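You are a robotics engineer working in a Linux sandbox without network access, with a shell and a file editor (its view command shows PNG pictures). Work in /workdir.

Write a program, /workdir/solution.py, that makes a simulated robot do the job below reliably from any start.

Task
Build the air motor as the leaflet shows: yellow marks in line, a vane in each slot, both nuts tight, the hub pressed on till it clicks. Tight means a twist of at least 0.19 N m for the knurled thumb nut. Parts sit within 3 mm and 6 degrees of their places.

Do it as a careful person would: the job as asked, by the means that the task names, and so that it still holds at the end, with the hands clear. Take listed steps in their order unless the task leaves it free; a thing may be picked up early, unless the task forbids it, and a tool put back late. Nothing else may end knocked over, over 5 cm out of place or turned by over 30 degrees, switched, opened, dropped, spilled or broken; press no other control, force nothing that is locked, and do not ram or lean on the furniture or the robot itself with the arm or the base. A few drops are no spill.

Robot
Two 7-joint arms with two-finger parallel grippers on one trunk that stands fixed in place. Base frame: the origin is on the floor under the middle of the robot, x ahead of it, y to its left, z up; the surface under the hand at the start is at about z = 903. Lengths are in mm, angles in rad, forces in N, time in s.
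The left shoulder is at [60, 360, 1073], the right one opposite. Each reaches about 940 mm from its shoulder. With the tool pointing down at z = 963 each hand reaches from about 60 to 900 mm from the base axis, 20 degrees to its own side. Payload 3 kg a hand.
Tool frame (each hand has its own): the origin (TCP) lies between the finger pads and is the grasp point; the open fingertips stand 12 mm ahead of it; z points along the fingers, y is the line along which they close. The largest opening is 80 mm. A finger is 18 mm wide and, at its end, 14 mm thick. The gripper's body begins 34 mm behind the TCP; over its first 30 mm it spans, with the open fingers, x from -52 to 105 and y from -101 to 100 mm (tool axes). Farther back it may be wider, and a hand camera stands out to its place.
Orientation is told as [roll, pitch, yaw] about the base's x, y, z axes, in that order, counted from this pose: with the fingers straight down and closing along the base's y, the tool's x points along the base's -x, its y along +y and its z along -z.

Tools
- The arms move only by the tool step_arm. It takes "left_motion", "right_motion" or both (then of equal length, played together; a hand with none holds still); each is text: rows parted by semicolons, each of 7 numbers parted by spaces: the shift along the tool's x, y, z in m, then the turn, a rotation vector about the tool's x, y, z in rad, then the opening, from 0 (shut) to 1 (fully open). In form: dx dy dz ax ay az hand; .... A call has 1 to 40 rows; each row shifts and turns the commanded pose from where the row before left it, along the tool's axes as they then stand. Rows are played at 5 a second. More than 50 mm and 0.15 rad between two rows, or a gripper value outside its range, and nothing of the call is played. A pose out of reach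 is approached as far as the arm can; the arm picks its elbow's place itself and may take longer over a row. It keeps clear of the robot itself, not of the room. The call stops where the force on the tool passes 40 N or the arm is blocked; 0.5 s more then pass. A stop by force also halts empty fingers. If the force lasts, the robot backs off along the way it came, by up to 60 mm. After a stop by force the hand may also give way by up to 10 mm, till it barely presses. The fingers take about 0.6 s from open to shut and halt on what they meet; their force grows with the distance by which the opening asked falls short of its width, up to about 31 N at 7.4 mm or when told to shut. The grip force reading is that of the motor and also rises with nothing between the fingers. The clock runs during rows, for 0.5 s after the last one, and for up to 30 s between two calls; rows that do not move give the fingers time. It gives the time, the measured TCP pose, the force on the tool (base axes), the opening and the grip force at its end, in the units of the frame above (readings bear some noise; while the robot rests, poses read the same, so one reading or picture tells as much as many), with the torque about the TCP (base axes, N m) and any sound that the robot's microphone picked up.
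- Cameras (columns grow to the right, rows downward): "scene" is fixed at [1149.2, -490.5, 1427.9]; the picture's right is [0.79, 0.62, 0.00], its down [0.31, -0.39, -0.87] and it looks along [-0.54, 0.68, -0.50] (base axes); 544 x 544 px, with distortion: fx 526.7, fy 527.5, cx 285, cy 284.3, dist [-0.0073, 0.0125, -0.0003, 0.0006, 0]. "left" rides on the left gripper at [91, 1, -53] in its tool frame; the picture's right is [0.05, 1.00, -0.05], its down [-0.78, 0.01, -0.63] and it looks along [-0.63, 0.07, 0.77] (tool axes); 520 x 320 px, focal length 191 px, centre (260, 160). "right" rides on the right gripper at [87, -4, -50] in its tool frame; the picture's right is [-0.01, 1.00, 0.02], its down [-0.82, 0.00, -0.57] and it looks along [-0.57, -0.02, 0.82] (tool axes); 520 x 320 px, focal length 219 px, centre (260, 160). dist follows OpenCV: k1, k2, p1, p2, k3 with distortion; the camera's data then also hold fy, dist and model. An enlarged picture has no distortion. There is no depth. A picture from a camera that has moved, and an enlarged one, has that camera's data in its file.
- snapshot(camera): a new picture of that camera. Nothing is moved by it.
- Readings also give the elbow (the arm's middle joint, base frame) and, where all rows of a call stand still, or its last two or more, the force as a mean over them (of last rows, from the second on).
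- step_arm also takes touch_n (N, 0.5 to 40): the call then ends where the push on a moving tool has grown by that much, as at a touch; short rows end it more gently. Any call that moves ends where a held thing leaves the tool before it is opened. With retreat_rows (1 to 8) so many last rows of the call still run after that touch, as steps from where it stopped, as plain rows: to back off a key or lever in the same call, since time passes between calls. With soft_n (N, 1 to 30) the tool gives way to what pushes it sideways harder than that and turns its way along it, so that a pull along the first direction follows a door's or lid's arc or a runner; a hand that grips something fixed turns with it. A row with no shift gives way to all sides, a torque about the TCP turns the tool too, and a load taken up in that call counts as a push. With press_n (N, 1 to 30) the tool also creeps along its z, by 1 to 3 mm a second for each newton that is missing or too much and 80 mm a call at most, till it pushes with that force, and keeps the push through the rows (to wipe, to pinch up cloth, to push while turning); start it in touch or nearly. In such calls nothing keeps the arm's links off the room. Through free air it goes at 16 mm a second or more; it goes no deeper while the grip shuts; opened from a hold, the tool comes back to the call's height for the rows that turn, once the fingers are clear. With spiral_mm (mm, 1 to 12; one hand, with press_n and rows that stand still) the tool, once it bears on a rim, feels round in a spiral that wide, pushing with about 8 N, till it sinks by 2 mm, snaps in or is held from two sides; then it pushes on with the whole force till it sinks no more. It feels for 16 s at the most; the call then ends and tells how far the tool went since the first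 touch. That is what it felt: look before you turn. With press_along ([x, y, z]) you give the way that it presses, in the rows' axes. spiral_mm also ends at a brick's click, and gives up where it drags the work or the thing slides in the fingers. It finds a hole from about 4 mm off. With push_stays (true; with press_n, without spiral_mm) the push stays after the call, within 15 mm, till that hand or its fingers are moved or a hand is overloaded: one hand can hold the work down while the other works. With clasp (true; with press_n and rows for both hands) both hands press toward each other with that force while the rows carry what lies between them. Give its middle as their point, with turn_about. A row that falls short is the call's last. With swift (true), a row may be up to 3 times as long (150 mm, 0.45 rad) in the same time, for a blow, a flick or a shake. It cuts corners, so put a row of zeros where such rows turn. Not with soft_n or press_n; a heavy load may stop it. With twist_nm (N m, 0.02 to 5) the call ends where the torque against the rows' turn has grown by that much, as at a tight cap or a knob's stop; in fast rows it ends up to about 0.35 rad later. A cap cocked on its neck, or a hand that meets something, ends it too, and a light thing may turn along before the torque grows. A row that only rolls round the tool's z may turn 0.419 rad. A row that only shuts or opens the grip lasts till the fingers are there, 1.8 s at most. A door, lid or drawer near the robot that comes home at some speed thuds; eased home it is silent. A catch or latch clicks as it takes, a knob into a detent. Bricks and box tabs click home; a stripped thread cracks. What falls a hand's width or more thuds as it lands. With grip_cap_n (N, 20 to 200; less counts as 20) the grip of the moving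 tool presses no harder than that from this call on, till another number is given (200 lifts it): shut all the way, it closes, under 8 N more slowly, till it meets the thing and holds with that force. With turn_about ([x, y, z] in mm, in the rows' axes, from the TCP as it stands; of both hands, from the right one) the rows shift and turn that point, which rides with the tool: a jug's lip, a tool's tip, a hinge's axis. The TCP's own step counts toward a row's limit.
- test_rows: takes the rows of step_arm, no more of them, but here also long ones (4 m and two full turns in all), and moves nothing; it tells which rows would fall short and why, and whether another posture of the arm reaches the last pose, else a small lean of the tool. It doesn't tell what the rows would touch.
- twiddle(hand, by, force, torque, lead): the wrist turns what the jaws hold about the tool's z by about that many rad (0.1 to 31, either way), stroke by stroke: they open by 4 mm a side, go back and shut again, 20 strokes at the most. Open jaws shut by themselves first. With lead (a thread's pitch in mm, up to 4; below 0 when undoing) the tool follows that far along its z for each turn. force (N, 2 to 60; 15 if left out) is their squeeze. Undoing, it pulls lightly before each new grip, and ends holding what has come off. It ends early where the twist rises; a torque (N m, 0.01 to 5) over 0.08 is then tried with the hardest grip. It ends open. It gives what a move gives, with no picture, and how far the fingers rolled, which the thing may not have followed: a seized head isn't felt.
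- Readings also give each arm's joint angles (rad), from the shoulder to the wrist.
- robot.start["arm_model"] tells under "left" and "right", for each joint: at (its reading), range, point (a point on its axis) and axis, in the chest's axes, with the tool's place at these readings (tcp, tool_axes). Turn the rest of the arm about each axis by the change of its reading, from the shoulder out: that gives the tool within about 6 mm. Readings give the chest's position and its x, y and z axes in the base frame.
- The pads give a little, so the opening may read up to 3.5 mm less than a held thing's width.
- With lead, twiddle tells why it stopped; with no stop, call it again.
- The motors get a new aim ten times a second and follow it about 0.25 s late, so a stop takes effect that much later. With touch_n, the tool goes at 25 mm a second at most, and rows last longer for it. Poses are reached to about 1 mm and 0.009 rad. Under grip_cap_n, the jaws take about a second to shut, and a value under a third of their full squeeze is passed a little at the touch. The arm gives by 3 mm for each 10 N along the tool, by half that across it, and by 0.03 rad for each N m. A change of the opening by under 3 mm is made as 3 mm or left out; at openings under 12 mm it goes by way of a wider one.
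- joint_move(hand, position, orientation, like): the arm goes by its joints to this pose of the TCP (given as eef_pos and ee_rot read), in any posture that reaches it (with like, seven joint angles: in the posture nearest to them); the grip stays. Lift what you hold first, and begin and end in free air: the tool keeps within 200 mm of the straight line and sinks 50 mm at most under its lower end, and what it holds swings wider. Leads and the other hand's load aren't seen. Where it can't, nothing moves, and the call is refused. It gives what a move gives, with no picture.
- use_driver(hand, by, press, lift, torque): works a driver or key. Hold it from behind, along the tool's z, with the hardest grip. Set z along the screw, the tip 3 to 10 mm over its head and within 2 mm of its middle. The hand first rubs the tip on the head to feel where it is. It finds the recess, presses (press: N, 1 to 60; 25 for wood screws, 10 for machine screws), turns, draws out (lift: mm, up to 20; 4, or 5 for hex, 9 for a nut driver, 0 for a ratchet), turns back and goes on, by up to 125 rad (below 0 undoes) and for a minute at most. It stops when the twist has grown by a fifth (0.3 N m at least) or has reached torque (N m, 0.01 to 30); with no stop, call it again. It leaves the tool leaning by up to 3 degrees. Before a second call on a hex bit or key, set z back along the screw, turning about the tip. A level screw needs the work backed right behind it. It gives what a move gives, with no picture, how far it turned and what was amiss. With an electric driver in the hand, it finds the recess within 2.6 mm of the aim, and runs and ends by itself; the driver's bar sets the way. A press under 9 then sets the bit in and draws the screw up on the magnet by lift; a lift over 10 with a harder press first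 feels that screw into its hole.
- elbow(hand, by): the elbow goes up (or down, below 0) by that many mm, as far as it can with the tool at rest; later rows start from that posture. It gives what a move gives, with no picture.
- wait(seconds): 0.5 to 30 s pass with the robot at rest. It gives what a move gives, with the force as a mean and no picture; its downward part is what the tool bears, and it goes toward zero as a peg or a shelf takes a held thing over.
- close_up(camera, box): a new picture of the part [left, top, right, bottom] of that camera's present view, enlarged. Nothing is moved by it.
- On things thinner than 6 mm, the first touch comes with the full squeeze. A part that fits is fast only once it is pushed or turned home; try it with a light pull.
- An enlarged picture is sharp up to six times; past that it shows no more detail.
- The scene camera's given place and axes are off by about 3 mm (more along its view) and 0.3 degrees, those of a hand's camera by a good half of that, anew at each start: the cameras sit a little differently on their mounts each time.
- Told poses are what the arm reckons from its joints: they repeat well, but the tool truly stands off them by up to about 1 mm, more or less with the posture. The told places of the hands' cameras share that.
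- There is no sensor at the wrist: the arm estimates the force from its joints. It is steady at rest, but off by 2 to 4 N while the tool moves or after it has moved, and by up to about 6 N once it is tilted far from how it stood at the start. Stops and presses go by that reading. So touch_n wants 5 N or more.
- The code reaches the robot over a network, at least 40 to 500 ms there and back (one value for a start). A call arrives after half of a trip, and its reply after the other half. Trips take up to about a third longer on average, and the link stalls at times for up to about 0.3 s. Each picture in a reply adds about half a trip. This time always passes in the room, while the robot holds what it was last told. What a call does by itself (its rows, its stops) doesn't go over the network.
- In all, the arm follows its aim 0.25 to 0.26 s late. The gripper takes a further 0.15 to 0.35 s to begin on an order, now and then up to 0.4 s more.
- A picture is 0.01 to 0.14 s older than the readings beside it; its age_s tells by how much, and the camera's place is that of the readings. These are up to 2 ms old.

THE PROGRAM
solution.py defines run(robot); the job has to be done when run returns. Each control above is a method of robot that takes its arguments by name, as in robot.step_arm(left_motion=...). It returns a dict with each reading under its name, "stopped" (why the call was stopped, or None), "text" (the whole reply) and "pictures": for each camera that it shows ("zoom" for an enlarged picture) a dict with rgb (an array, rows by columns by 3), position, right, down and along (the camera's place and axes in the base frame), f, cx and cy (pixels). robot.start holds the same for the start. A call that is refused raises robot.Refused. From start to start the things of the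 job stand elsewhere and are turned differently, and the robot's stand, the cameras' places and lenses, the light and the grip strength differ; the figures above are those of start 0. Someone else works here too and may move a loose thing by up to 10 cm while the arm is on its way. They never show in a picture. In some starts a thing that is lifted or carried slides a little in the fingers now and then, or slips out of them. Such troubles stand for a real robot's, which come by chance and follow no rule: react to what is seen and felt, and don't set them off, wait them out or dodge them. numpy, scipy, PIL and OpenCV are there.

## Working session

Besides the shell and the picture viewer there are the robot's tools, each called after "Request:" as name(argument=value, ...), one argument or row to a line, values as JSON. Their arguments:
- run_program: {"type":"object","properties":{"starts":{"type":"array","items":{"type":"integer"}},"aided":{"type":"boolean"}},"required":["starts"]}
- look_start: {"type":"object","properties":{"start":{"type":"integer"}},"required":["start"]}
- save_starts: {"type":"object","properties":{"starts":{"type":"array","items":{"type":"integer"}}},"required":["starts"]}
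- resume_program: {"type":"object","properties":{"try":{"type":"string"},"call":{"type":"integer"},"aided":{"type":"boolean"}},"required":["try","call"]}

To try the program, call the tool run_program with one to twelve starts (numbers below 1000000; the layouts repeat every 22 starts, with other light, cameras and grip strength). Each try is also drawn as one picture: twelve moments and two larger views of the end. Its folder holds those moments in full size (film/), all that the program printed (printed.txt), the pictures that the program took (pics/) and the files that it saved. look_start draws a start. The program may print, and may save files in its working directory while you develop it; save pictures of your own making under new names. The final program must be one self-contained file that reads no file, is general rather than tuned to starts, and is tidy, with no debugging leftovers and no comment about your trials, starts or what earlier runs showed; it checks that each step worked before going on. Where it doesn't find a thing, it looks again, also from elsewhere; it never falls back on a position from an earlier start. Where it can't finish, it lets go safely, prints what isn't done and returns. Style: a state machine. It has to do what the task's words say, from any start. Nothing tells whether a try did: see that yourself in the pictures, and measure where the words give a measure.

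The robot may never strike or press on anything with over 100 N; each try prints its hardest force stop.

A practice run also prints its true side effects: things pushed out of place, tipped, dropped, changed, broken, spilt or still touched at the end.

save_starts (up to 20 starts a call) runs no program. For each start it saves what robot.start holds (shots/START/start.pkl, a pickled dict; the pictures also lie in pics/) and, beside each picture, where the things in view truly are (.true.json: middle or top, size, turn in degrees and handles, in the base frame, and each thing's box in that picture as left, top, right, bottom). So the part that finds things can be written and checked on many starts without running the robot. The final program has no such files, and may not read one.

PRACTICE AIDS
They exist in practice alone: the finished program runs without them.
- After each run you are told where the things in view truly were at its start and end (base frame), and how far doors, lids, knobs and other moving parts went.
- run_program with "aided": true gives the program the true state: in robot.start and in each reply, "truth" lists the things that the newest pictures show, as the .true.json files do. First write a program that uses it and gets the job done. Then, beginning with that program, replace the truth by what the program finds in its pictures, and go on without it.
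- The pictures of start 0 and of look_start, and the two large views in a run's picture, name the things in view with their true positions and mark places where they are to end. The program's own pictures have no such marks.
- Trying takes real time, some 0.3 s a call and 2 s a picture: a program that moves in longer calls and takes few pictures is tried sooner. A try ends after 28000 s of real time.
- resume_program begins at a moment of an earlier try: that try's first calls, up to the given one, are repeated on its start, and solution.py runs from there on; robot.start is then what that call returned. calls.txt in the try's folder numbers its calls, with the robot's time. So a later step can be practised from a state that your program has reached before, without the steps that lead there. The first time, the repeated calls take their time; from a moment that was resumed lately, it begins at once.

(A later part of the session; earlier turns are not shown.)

View /workdir/tmp/m.png

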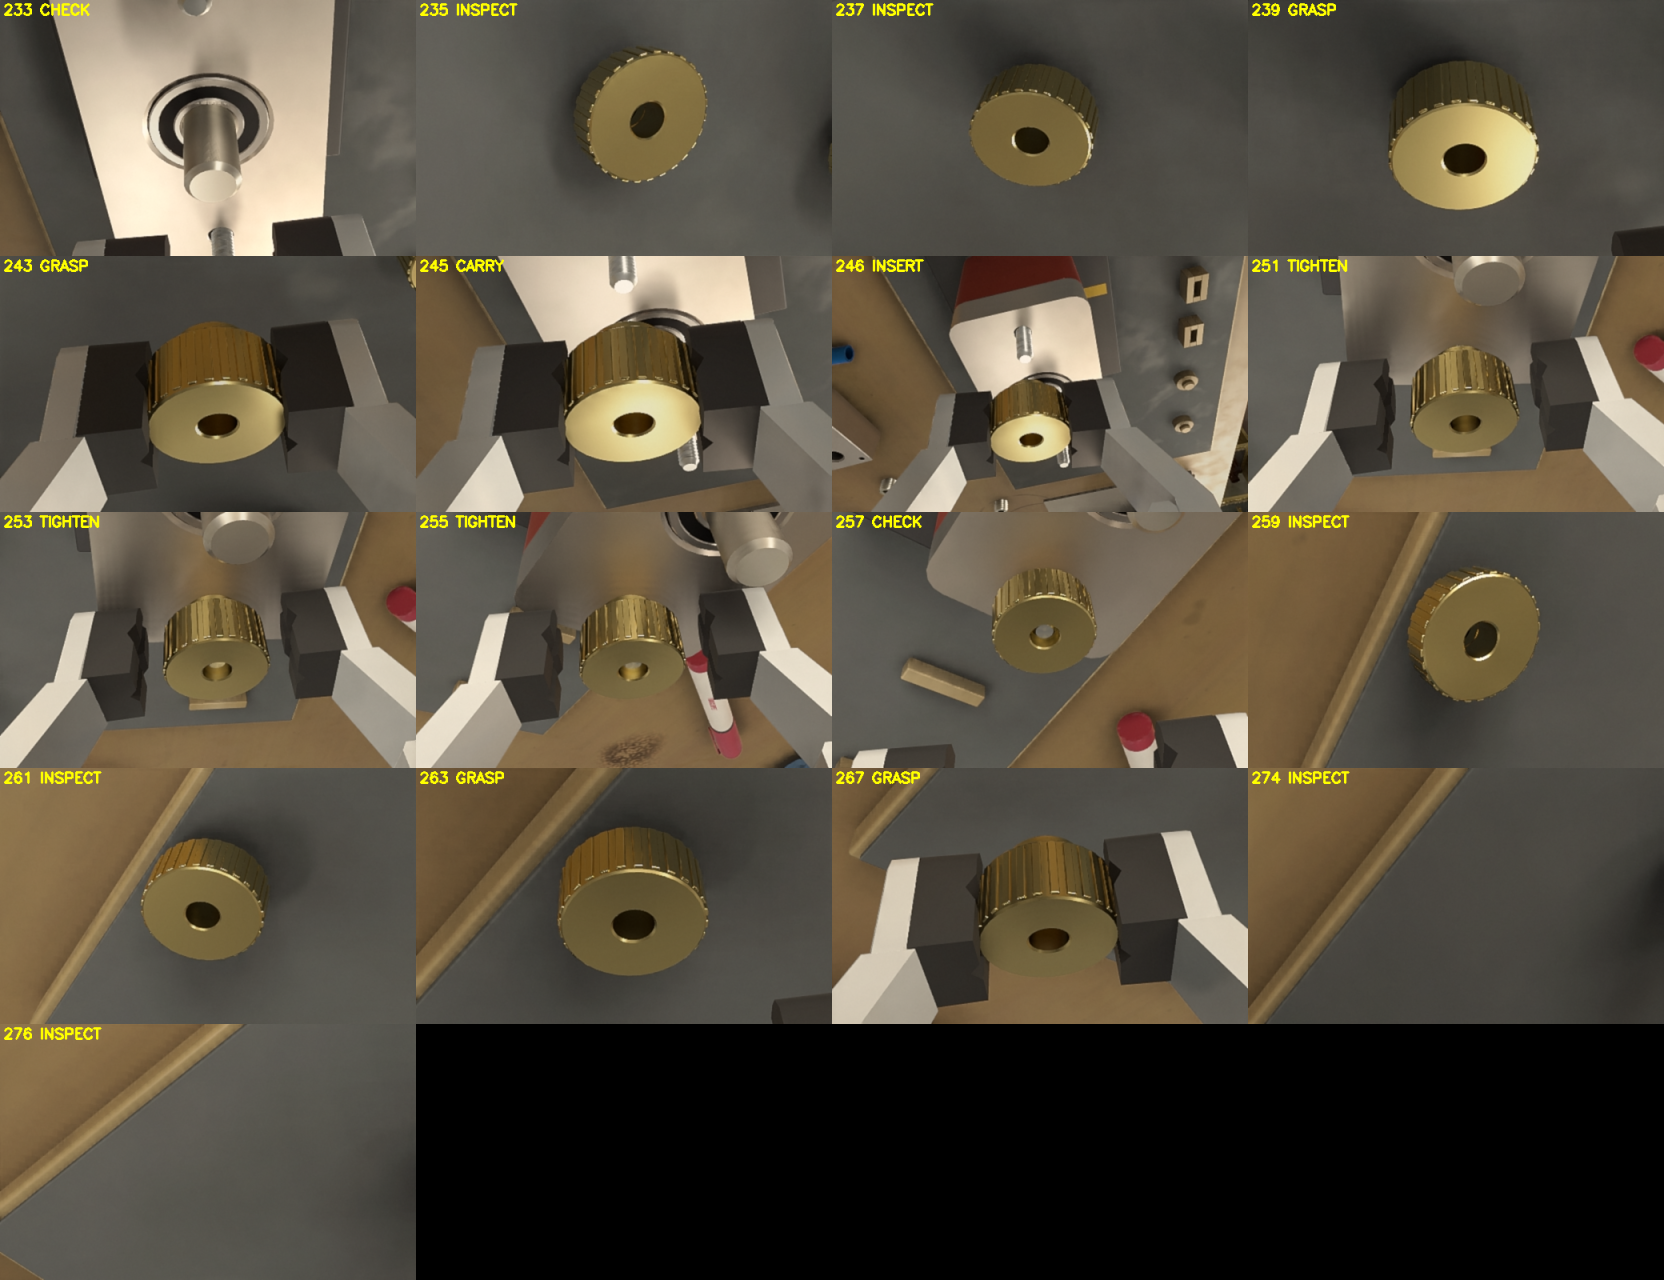

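```bash
cd /workdir && wc -l src/*.py dev/*.py && cat mk.sh
```

```text
   217 src/a_geometry.py
    85 src/b_parts.py
   174 src/c_vision.py
    91 src/d_bench.py
   190 src/e_arm.py
   231 src/f_plan.py
   231 src/g_find.py
   378 src/h_states.py
    20 dev/colours.py
    45 dev/common.py
    25 dev/findtest.py
    49 dev/fing.py
   103 dev/harness.py
    97 dev/measure.py
    33 dev/plantest.py
    37 dev/survey_collect.py
    52 dev/xlib.py
  2058 total
#!/bin/bash
# mk.sh [python lines appended] : dev build with harness.  mk.sh final : clean build
cd /workdir
if [ "$1" = final ]; then cat src/*.py > solution.py; else
(echo 'import os; os.environ["OPENBLAS_NUM_THREADS"]="1"'; cat src/*.py dev/harness.py; echo 'cv2.setNumThreads(1)'; echo "$1") > solution.py; fi
python3 -m py_compile solution.py
```

```bash
cd /workdir && cat src/a_geometry.py src/b_parts.py
```

```text
import itertools
from dataclasses import dataclass
from enum import Enum, auto
from functools import lru_cache

import cv2
import numpy as np
from scipy.spatial import cKDTree
from scipy.spatial.transform import Rotation

# ---------------------------------------------------------------- poses

UP = np.array([0.0, 0.0, 1.0])


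def shift(x=0.0, y=0.0, z=0.0):
    pose = np.eye(4)
    pose[:3, 3] = x, y, z
    return pose


def turn(x=0.0, y=0.0, z=0.0):
    """The pose that turns by the rotation vector (x, y, z)."""
    pose = np.eye(4)
    pose[:3, :3] = cv2.Rodrigues(np.array([x, y, z], float))[0]
    return pose


def inverse(pose):
    out = np.eye(4)
    out[:3, :3] = pose[:3, :3].T
    out[:3, 3] = -pose[:3, 3] @ pose[:3, :3]
    return out


def carry(pose, points):
    return np.asarray(points, float) @ pose[:3, :3].T + pose[:3, 3]


def raised(pose, height):
    return shift(z=height) @ pose


def placed(pose, point):
    """The same orientation at another place."""
    out = pose.copy()
    out[:3, 3] = point
    return out


def turned(pose, vector, about=None):
    """The pose turned by a rotation vector in base axes, about a point or its own origin."""
    about = pose[:3, 3] if about is None else np.asarray(about, float)
    return shift(*about) @ turn(*vector) @ shift(*-about) @ pose


def turn_between(start, end):
    """The rotation vector, in base axes, from one pose to another."""
    return Rotation.from_matrix(end[:3, :3] @ start[:3, :3].T).as_rotvec()


def length(vector):
    return float(np.linalg.norm(vector))


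def gap(one, other):
    """How far apart two poses are, in mm at a hand's breadth from their origins."""
    return length((one - other)[:3, 3]) + 100 * length(turn_between(one, other))


def unit(vectors):
    return vectors / (np.linalg.norm(vectors, axis=-1, keepdims=True) + 1e-12)


def tilt_of(pose):
    return np.arccos(np.clip(pose[..., 2, 2], -1, 1))


def yaw_of(vector):
    return float(np.arctan2(vector[1], vector[0]))


def wrapped(angle, period=2 * np.pi):
    return (angle + period / 2) % period - period / 2


def spread_over(low, high, step):
    return np.linspace(low, high, int(np.ceil((high - low) / step)) + 1)


def lattice(half_sizes, step):
    """The points of a grid round the origin."""
    lines = [np.arange(-int(half / step), int(half / step) + 1) * float(step) for half in half_sizes]
    return np.stack(np.meshgrid(*lines, indexing="ij"), -1).reshape(-1, len(lines))


def spins(count):
    return np.array([turn(z=2 * np.pi * k / count) for k in range(count)])


DOWN = turn(y=np.pi)

# ---------------------------------------------------------------- shapes


class Block:
    """A box with rounded upright corners; with full rounding, a cylinder."""

    def __init__(self, half_x, half_y, low, high, radius=0.0, at=(0.0, 0.0), yaw=0.0):
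        self.half = np.array([half_x, half_y], float)
        self.low, self.high, self.radius, self.at, self.yaw = low, high, radius, np.array(at), yaw
        self.pose = turn(z=yaw) @ shift(*at)
        signs = np.array([[1, 1], [-1, 1], [-1, -1], [1, -1]])
        corners = np.unique(signs * (self.half - radius), axis=0)
        self.corners = carry(self.pose, np.c_[corners, np.zeros(len(corners))])
        angles = yaw + np.linspace(0, 2 * np.pi, 24 if radius else 4, endpoint=False)
        sides = np.c_[np.cos(angles), np.sin(angles), 0 * angles]
        self.normals = np.vstack([sides, UP, -UP])
        self.offsets = np.r_[(sides @ self.corners.T).max(1) + 0.99 * radius, high, -low]

    def scaled(self, size):
        return Block(*self.half * size, self.low * size, self.high * size, self.radius * size, self.at * size, self.yaw)

    def hides(self, points, eye, margin):
        """Which of the points the block, grown by margin, hides from the eye."""
        outside = points @ self.normals.T - self.offsets - margin
        rate = (eye - points) @ self.normals.T + 1e-9
        crossing = -outside / rate
        enter = np.where(rate < 0, crossing, 0).max(1)
        leave = np.where(rate > 0, crossing, 1).min(1)
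        return np.maximum(enter, 0) < np.minimum(leave, 1)

    def distance(self, points):
        local = carry(inverse(self.pose), points)
        over = np.abs(local[..., :2]) - self.half + self.radius
        side = np.linalg.norm(np.maximum(over, 0), axis=-1) + np.minimum(over.max(-1), 0) - self.radius
        end = np.maximum(self.low - local[..., 2], local[..., 2] - self.high)
        return np.hypot(np.maximum(side, 0), np.maximum(end, 0)) + np.minimum(np.maximum(side, end), 0)

    def rim(self, z):
        """The outline at one height, as a polyline."""
        inner, points = self.half - self.radius, []
        for k, sign in enumerate(([1, 1], [-1, 1], [-1, -1], [1, -1])):
            angles = (k + np.linspace(0, 1, 13)) * np.pi / 2
            points.append(sign * inner + self.radius * np.c_[np.cos(angles), np.sin(angles)])
        points = np.vstack(points + [points[0][:1]])
        return carry(self.pose, np.c_[points, np.full(len(points), z)])

    def skin(self, step):
        """Points spread over the block's surface."""
        face = np.array(list(itertools.product(*(spread_over(-half, half, step) for half in self.half), [self.low])))
        face = carry(self.pose, face)
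        face = face[self.distance(face) < 1e-6]
        wall = along(self.rim(0), step)[0]
        return np.vstack([face, face + (self.high - self.low) * UP,
                          *(wall + z * UP for z in spread_over(self.low, self.high, step))])

    def flanks(self, eye, step):
        """Points on the upright edges and outlines that the eye sees."""
        feet = self.corners
        if self.radius:
            away = (eye - feet) * [1, 1, 0]
            cos = np.minimum(self.radius / (np.linalg.norm(away, axis=1, keepdims=True) + 1e-9), 1)
            ahead = unit(away)
            across = ahead[:, [1, 0, 2]] * [-1, 1, 0] * np.sqrt(1 - cos ** 2)
            feet = np.vstack([feet + self.radius * (ahead * cos + side * across) for side in (-1, 1)])
        count = max(1, int((self.high - self.low) / step + 0.37))
        heights = self.low + (np.arange(count) + 0.5) / count * (self.high - self.low)
        return (feet[:, None] + heights[:, None] * UP).reshape(-1, 3)


def rod(radius, low, high, at=(0.0, 0.0)):
    return Block(radius, radius, low, high, radius, at)


def ring(radius, z, at=(0.0, 0.0), start=0.0, end=2 * np.pi):
    angles = np.linspace(start, end, 73)
    return np.c_[at[0] + radius * np.cos(angles), at[1] + radius * np.sin(angles), np.full(73, z)]


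def along(line, step):
    """Evenly spread points of a polyline, and its direction at each."""
    line = np.asarray(line, float)
    run = np.r_[0, np.cumsum(np.linalg.norm(np.diff(line, axis=0), axis=1))]
    count = max(1, int(run[-1] / step + 0.37))
    marks = (np.arange(count) + 0.5) / count * run[-1]
    before, after = (np.column_stack([np.interp(marks + d, run, c) for c in line.T]) for d in (-0.05, 0.05))
    return (before + after) / 2, unit(after - before)


class Shape:
    """A part: blocks for its bulk and polylines for the edges that pictures show of it."""

    def __init__(self, blocks, lines=(), step=3.0):
        self.blocks, self.lines = blocks, lines
        self.height = max(block.high for block in blocks)
        self.middle = np.array([0, 0, self.height / 2])
        skin = np.vstack([block.skin(step) for block in blocks])
        self.skin = skin[np.sum([block.distance(skin) < 0.01 for block in blocks], axis=0) < 2]
        self.reach = float(np.linalg.norm(self.skin - self.middle, axis=1).max())
        self.sampled = {}

    def hides(self, points, eye, margin):
        return np.any([block.hides(points, eye, margin) for block in self.blocks], axis=0)

    def all_edges(self, eye, step):
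        if step not in self.sampled:
            self.sampled[step] = [np.vstack(a) for a in zip(*(along(line, step) for line in self.lines))]
        points, ways = self.sampled[step]
        flanks = np.vstack([block.flanks(eye, step) for block in self.blocks])
        return np.vstack([points, flanks]), np.vstack([ways, np.tile(UP, (len(flanks), 1))])

    def edges(self, eye, step):
        """Points and directions of the edges in sight of an eye, all in the shape's frame."""
        points, ways = self.all_edges(eye, step)
        seen = ~self.hides(points, eye, -0.1)
        return points[seen], ways[seen]


# ---------------------------------------------------------------- the gripper

FINGERTIP = 12.0
WIDEST = 80.0
PALM = Shape([Block(18.5, 101, -58, -34, 4), Block(26, 103, -75, -58, 8), Block(31, 104, -106, -75, 10),
              Block(17, 16.5, -80, -45, at=(-36, 0)), Block(14, 14, -90, -50, at=(96, 0)),
              Block(48, 14, -104, -64, at=(70, 0))], step=7.0)
WRIST = Shape([rod(62, -250, -106), rod(92, -150, -110)], step=20.0)


@lru_cache(maxsize=None)
def fingers(opening):
    sections = [(8.8, 0, 14.4, -5.5, 9.5), (6.8, 0, 14.4, 9.5, FINGERTIP), (9.3, 8.3, 19.0, -11, -5.5),
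                (9.8, 11, 22.5, -17, -11), (10.6, 11, 26.4, -34, -17)]
    return Shape([Block(half, (outer - inner) / 2, low, high, at=(0, side * (opening + inner + outer) / 2))
                  for side in (-1, 1) for half, inner, outer, low, high in sections], step=3.5)


def fingertip_edges(opening):
    """The edges of the fingertips as the hand's own camera sees them."""
    edges = [[(8.66, 9.43, -4.5), (8.66, 9.43, 7)], [(8.66, 14.35, -4.5), (8.66, 14.35, 7)],
             [(8.66, 2, -5.52), (8.66, 14, -5.52)], [(-8.66, 1.5, -5.52), (-8.66, 7.7, -5.52)],
             [(-8, 8.29, -5.52), (8, 8.29, -5.52)], [(6.7, 1.5, 11.32), (6.7, 13.5, 11.32)]]
    cores = [Block(1, 1, -1, 0, at=(0, side * (opening / 2 + 5))) for side in (-1, 1)]
    return Shape(cores, [(np.array(edge) + [0, opening / 2, 0]) * [1, side, 1] for edge in edges for side in (-1, 1)])


# ---------------------------------------------------------------- the kit, at its nominal size

TABLE_HEIGHT = 901.0
BOARD_CENTRE, BOARD_HALF, BOARD_THICKNESS = np.array([0.0, -30.0]), np.array([280.0, 120.0]), 12.0
STUD_X, STUD_TOP = 40.0, 99.0
DECK, CYLINDER_TOP, PLATE_TOP, POCKET_DEPTH = 32.0, 71.7, 84.7, 8.0
ROTOR_FOOT, ROTOR_FACE, ROTOR_LENGTH = 24.2, 46.8, 79.0
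SHAFT_TOP = ROTOR_FOOT + ROTOR_LENGTH
VANE_RADIUS = 14.7
CRAMPED = 0.15


def kit_shapes(size):
    """Every shape stands on its own z = 0; the yellow marks face its -y."""
    studs = [(side * STUD_X, 0) for side in (-1, 1)]
    quarters = np.arange(4) * np.pi / 2

    def slab(low, high):
        return Block(52, 28, low, high, 7.4)

    foot, deck = Block(84.4, 51.4, 0, 16), slab(16, DECK)
    stripe = [[(x, -28, DECK), (x, -28, 16), (x, -48, 16)] for x in (-4.1, 4.1)]
    base = ([foot, deck, *(rod(3, DECK, STUD_TOP, at) for at in studs)],
            [foot.rim(0), foot.rim(16), deck.rim(16), deck.rim(DECK), ring(15.3, DECK), *stripe])

    bearing = [rod(13.9, 0, 7.9)], [ring(13.8, 0), *(ring(r, 7.9) for r in (13.8, 11.74, 8.03, 6.85))]

    slots = [line for side in (-1, 1) for line in (
        [(8, side * 3.05, ROTOR_FACE), (19.5, side * 3.05, ROTOR_FACE)],
        [(8, side * 2.25, 7.8), (19.5, side * 2.25, 7.8)],
        [(19.9, side * 2.25, 7.8), (19.9, side * 2.25, ROTOR_FACE - 1)])]
    rotor = ([rod(19.96, 7.8, ROTOR_FACE), rod(6, 0, ROTOR_LENGTH)],
             [ring(4.8, 0), ring(6, 1.2), ring(4.8, ROTOR_LENGTH), ring(6, ROTOR_LENGTH - 1.2),
              *(ring(19.96, z, start=a + 0.17, end=a + 1.4) for a in quarters for z in (7.8, ROTOR_FACE)),
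              *(carry(turn(z=a), line) for a in quarters for line in slots)])

    body = slab(0, 39.7)
    cylinder = [body], [body.rim(0), body.rim(39.7), ring(22.5, 39.7, (0, 2.3)), *(ring(4.47, 39.7, at) for at in studs),
                        *([(x, -28, 0), (x, -28, 39.7), (x, -23.5, 39.7)] for x in (-4.1, 4.1))]

    blade = Block(6.1, 1.92, 0, 38.6)
    vane = [blade], [blade.rim(0), blade.rim(38.6)]

    lid = slab(0, 13)
    plate = [lid], [lid.rim(0), lid.rim(13), ring(15.3, 13), ring(7, 0), *(ring(3.3, z, at) for at in studs for z in (0, 13))]

    nut = ([rod(11.6, 5.2, 15.7), rod(6.9, 0, 5.2)],
           [ring(11.6, 15.7), ring(11.6, 5.2), ring(6.9, 0), ring(3.3, 0), ring(3.3, 15.7)])

    dogs = [Block(2.66, 3, 23.55, 29.75, at=(7.32, 0), yaw=k * 2 * np.pi / 3) for k in range(3)]
    hub = ([rod(10.95, 0, 23.55), *dogs],
           [ring(10.95, 0), ring(10.95, 23.55), ring(7.3, 0), *(dog.rim(29.75) for dog in dogs)])

    drawn = dict(base=base, bearing=bearing, rotor=rotor, cylinder=cylinder, vane=vane, plate=plate, nut=nut, hub=hub)
    return {name: Shape([block.scaled(size) for block in blocks], [np.array(line) * size for line in lines])
            for name, (blocks, lines) in drawn.items()}
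```

```bash
cd /workdir && cat src/c_vision.py src/d_bench.py
```

```text
# ---------------------------------------------------------------- pictures


def camera_pose(picture):
    pose = shift(*picture["position"])
    left, _, right = np.linalg.svd(np.column_stack([picture[k] for k in ("right", "down", "along")]))
    pose[:3, :3] = left @ right
    return pose


def sample(image, pixels):
    """The image's values at an array of pixels (rows by columns by 2)."""
    pixels = pixels.astype(np.float32)
    return cv2.remap(image, pixels[..., 0], pixels[..., 1], cv2.INTER_LINEAR, borderMode=cv2.BORDER_REPLICATE)


class View:
    """A picture, the place of its camera, and the things known to stand in its way."""

    DIRECTIONS = 12

    def __init__(self, picture, pose, screens=()):
        self.pose, self.eye, self.screens = pose, pose[:3, 3], list(screens)
        self.focal = picture["f"]
        self.centre = np.array([picture["cx"], picture["cy"]]) - 0.5
        self.rgb = cv2.GaussianBlur(picture["rgb"].astype(np.float32), (0, 0), 0.8)
        self.size = np.array(self.rgb.shape[1::-1])
        gx, gy = (cv2.Scharr(self.rgb, -1, *order, scale=1 / 32) for order in ((1, 0), (0, 1)))
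        tensor = np.dstack([(gx * gx).sum(2), (gx * gy).sum(2), (gy * gy).sum(2)])
        grain = float(np.percentile(tensor[..., 0] + tensor[..., 2], 35))
        self.tensor = tensor / (6 * grain + 2.0)
        self.maps, self.grey = {}, None

    def project(self, points):
        local = (points - self.eye) @ self.pose[:3, :3]
        return local[..., :2] / np.maximum(local[..., 2:], 1.0) * self.focal + self.centre

    def inside(self, pixels, border=3):
        return ((pixels > border) & (pixels < self.size - 1 - border)).all(-1)

    def pixels_per_mm(self, point):
        return self.focal / max((point - self.eye) @ self.pose[:3, 2], 1.0)

    def unscreened(self, points, others=()):
        """Which points are in sight. The others count as a little lower, so that what is let into them shows."""
        clear = np.ones(len(points), bool)
        for shape, pose in self.screens + [(shape, raised(pose, -2.5)) for shape, pose in others]:
            back = inverse(pose)
            local, eye = carry(back, points), carry(back, self.eye)
            rays = unit(local - eye)
            near = np.linalg.norm(np.cross(rays, shape.middle - eye), axis=1) < shape.reach + 1
            if near.any():
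                clear[near] &= ~shape.hides(local[near], eye, 0.4)
        return clear

    def outline(self, shape, pose, step, others=(), size=1.0):
        """A shape's edge points in sight, and the direction across each edge in the picture."""
        points, ways = shape.edges(carry(inverse(pose), self.eye) / size, step)
        points, ways = carry(pose, points * size), ways @ pose[:3, :3].T
        run = self.project(points + 0.1 * ways) - self.project(points)
        keep = self.unscreened(points, others)
        keep &= np.linalg.norm(run, axis=1) > 0.025 * self.pixels_per_mm(pose[:3, 3])
        return points[keep], unit(run[keep])[:, ::-1] * [1, -1]

    @staticmethod
    def edge_strength(tensor, nx, ny):
        """The slope across a direction, and from 0 to 1 how clearly an edge runs along it."""
        total = tensor[..., 0] + tensor[..., 2]
        across = np.maximum(tensor[..., 0] * nx * nx + 2 * tensor[..., 1] * nx * ny + tensor[..., 2] * ny * ny, 0)
        return np.sqrt(across), np.clip((5 * across - 4 * total - 0.4) / (total + 1), 0, 1)

    def edges_near(self, pixels, normals, reach):
        """Offsets and strengths of the picture's edges along each normal."""
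        steps = np.arange(-reach - 1, reach + 2)
        lines = pixels[:, None] + normals[:, None] * steps[:, None]
        beside = normals[:, None, ::-1] * [1, -1]
        tensor = sum(sample(self.tensor, lines + k * beside) for k in (-1.5, 0, 1.5)) / 3
        slope, strength = self.edge_strength(tensor, normals[:, :1], normals[:, 1:])
        before, here, after = slope[:, :-2], slope[:, 1:-1], slope[:, 2:]
        peak = (here > before) & (here >= after)
        offsets = steps[1:-1] + peak * 0.5 * (before - after) / np.minimum(before - 2 * here + after, -1e-6)
        return offsets, peak * strength[:, 1:-1]

    def edge_maps(self, slack, point):
        """For each direction, how much likelier than by chance an edge is within slack mm of each pixel."""
        if slack not in self.maps:
            reach = int(np.clip(round(slack * self.pixels_per_mm(point)), 1, 12))
            grid = np.dstack(np.meshgrid(*map(np.arange, self.size))).astype(np.float32)
            disc = cv2.getStructuringElement(cv2.MORPH_ELLIPSE, (2 * reach + 1,) * 2)
            maps = []
            for angle in np.arange(self.DIRECTIONS) * np.pi / self.DIRECTIONS:
                normal = np.array([np.cos(angle), np.sin(angle)], np.float32)
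                slope, strength = self.edge_strength(self.tensor, *normal)
                crest = (slope >= sample(slope, grid + normal)) & (slope >= sample(slope, grid - normal))
                hit = cv2.GaussianBlur(cv2.dilate(strength * crest, disc), (0, 0), 0.6 * reach)
                maps.append(100 * (hit - 0.6 * cv2.blur(hit, (8 * reach + 9,) * 2)))
            self.maps = {slack: np.pad(np.array(maps, np.int8)[:, 1:-1, 1:-1], ((0, 0), (1, 1), (1, 1)))}
        return self.maps[slack]


def scan(shape, pose, moves, views, slack, others=(), step=2.0):
    """How well the shape's edges meet the pictures' edges, within slack mm, for each shift of the pose."""
    total, count = np.zeros(len(moves)), np.zeros(len(moves))
    middle = carry(pose, shape.middle)
    for view in views:
        share = view.inside(view.project(middle + moves), 0)
        if not share.any():
            continue
        points, normals = view.outline(shape, pose, step, others)
        maps = view.edge_maps(slack, middle)
        bins = np.rint(np.arctan2(normals[:, 1], normals[:, 0]) / np.pi * view.DIRECTIONS).astype(int) % view.DIRECTIONS
        local = ((points - view.eye) @ view.pose[:3, :3]).astype(np.float32).T
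        moved = (moves[share] @ view.pose[:3, :3]).astype(np.float32).T[..., None]
        gain = np.float32(view.focal) / (local[2] + moved[2])
        column, row = (np.clip(((local[k] + moved[k]) * gain + np.float32(view.centre[k] + 0.5)).astype(np.int32),
                               0, view.size[k] - 1) for k in (0, 1))
        total[share] += maps[bins, row, column].sum(1) / 100
        count[share] += len(points)
    return total / (count + 8)


@dataclass
class Fit:
    pose: np.ndarray
    support: float
    size: float = 1.0


def fit(shape, pose, views, spread, others=(), widths=(1.2, 0.6, 0.3, 0.15), axes=np.eye(4), size_spread=1e-6):
    """Pull the shape's edges onto the pictures' edges.

    spread: how far the pose may be off along and about the given axes (mm and rad).
    The support is the share of the edges in sight that the pictures bear out.
    """
    axes, size, support = axes[:3, :3], 1.0, 0.0
    stiffness = np.maximum([*spread, size_spread], 1e-6) ** -2.0
    moved = np.zeros(7)
    step = 1.0 if shape.reach < 45 else 2.0
    for width in widths:
        middle = carry(pose, shape.middle * size)
        measured = []
        for view in views:
            points, normals = view.outline(shape, pose, step, others, size)
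            keep = view.inside(view.project(points))
            if keep.sum() < 5:
                continue
            points, normals = points[keep], normals[keep]
            pixels = view.project(points)
            pull = np.column_stack([((view.project(points + 0.01 * a) - pixels) * normals).sum(1) for a in axes.T]) * 100
            lever = (points - middle) @ axes
            slope = np.c_[pull, np.cross(lever, pull), (lever * pull).sum(1)]
            blur = max(width * view.pixels_per_mm(middle), 0.6)
            measured.append((slope, blur, *view.edges_near(pixels, normals, int(3 * blur) + 2)))
        if not measured:
            return Fit(pose, 0.0, size)
        change = np.zeros(7)
        for _ in range(8):
            matrix, vector, borne = np.diag(stiffness), -stiffness * moved, []
            for slope, blur, offsets, strengths in measured:
                miss = (offsets - (slope @ change)[:, None]) / blur
                belief = strengths * np.exp(-0.5 * miss ** 2)
                belief /= (belief.sum(1, keepdims=True) + 0.15) * 6 * blur ** 2
                matrix += slope.T @ (slope * belief.sum(1, keepdims=True))
                vector += slope.T @ (belief * offsets).sum(1)
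                borne.append((np.minimum(2 * strengths, 1) * (np.abs(miss) < 2)).max(1))
            change = np.linalg.solve(matrix, vector)
        support = float(np.concatenate(borne).mean())
        moved += change
        size *= 1 + change[6]
        pose = turned(pose, axes @ change[3:6])
        pose = placed(pose, middle + axes @ change[:3] - pose[:3, :3] @ shape.middle * size)
    return Fit(pose, support, size)


# ---------------------------------------------------------------- what is known of the bench

SMUDGE = 3.0  # the height given to whatever shows on the floor but is too low to be measured


@dataclass(eq=False)
class Thing:
    kind: str
    shape: Shape
    pose: np.ndarray

    @property
    def middle(self):
        return carry(self.pose, self.shape.middle)

    @property
    def skin(self):
        return carry(self.pose, self.shape.skin)


class Bench:
    """The motor as far as it is built, the loose parts, and points on whatever else stands about."""

    def __init__(self, base_pose, size):
        self.size, self.shapes = size, kit_shapes(size)
        self.base = Thing("base", self.shapes["base"], base_pose)
        self.built, self.loose, self.clutter = [self.base], [], np.zeros((0, 3))

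    @property
    def board_top(self):
        return self.base.pose[2, 3]

    @property
    def table_top(self):
        return self.board_top - BOARD_THICKNESS * self.size

    def at(self, x=0.0, y=0.0, z=0.0):
        """The pose at a nominal place in the frame of the motor's base."""
        return self.base.pose @ shift(x * self.size, y * self.size, z * self.size)

    def beyond_board(self, points):
        """How far outside the board's outline each point is; below zero, inside."""
        local = carry(inverse(self.at(*BOARD_CENTRE)), points)[..., :2]
        return (np.abs(local) - BOARD_HALF * self.size).max(-1)

    def floor(self, points):
        return np.where(self.beyond_board(points) < 0, self.board_top, self.table_top)

    def fitted(self, kind):
        return [thing for thing in self.built if thing.kind == kind]

    def others(self, *without):
        return [(thing.shape, thing.pose) for thing in self.built + self.loose if thing not in without]

    def move_motor(self, base_pose):
        change = base_pose @ inverse(self.base.pose)
        for thing in self.built:
            thing.pose = change @ thing.pose


class Relief:
    """A map of the heights round a place, each raised to the highest within a margin."""

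    def __init__(self, bench, centre, half, margin, without=None, cluttered=True):
        reach = 2 if margin < 3 else 4
        self.cell, self.corner = margin / reach, centre[:2] - half
        self.count = int(2 * half / self.cell) + 1
        heights = np.full((self.count, self.count), bench.table_top, np.float32)
        board = Block(*BOARD_HALF, -1, 0, at=BOARD_CENTRE).scaled(bench.size)
        blocks = [(board, bench.base.pose)] + [(b, pose) for shape, pose in bench.others(without) for b in shape.blocks]
        hulls = [carry(pose, np.vstack([block.rim(block.low), block.rim(block.high)])) for block, pose in blocks]
        for hull in sorted(hulls, key=lambda points: points[:, 2].max()):
            cv2.fillConvexPoly(heights, cv2.convexHull(self.cells(hull)), float(hull[:, 2].max()))
        near = bench.clutter[(np.abs(bench.clutter - centre)[:, :2] < half - self.cell).all(1) & cluttered]
        np.maximum.at(heights.T, tuple(self.cells(near).T), near[:, 2])
        disc = np.linalg.norm(lattice((reach, reach), 1), axis=1) < reach + 0.3
        self.heights = cv2.dilate(heights, disc.reshape(2 * reach + 1, -1).astype(np.uint8))

    def cells(self, points):
        return np.rint((points[:, :2] - self.corner) / self.cell).astype(np.int32)

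    def headroom(self, poses, points):
        """How high the lowest of the points is above the map, in each pose."""
        if not len(poses):
            return np.zeros(0)
        onto_map = np.diag([1 / self.cell, 1 / self.cell, 1, 1]) @ shift(*-self.corner) @ poses
        points = np.c_[points, np.ones(len(points))].T.astype(np.float32)
        x, y, z = (onto_map[:, k].astype(np.float32) @ points for k in range(3))
        return (z - cv2.remap(self.heights, x, y, cv2.INTER_NEAREST, borderMode=cv2.BORDER_REPLICATE)).min(1)
```

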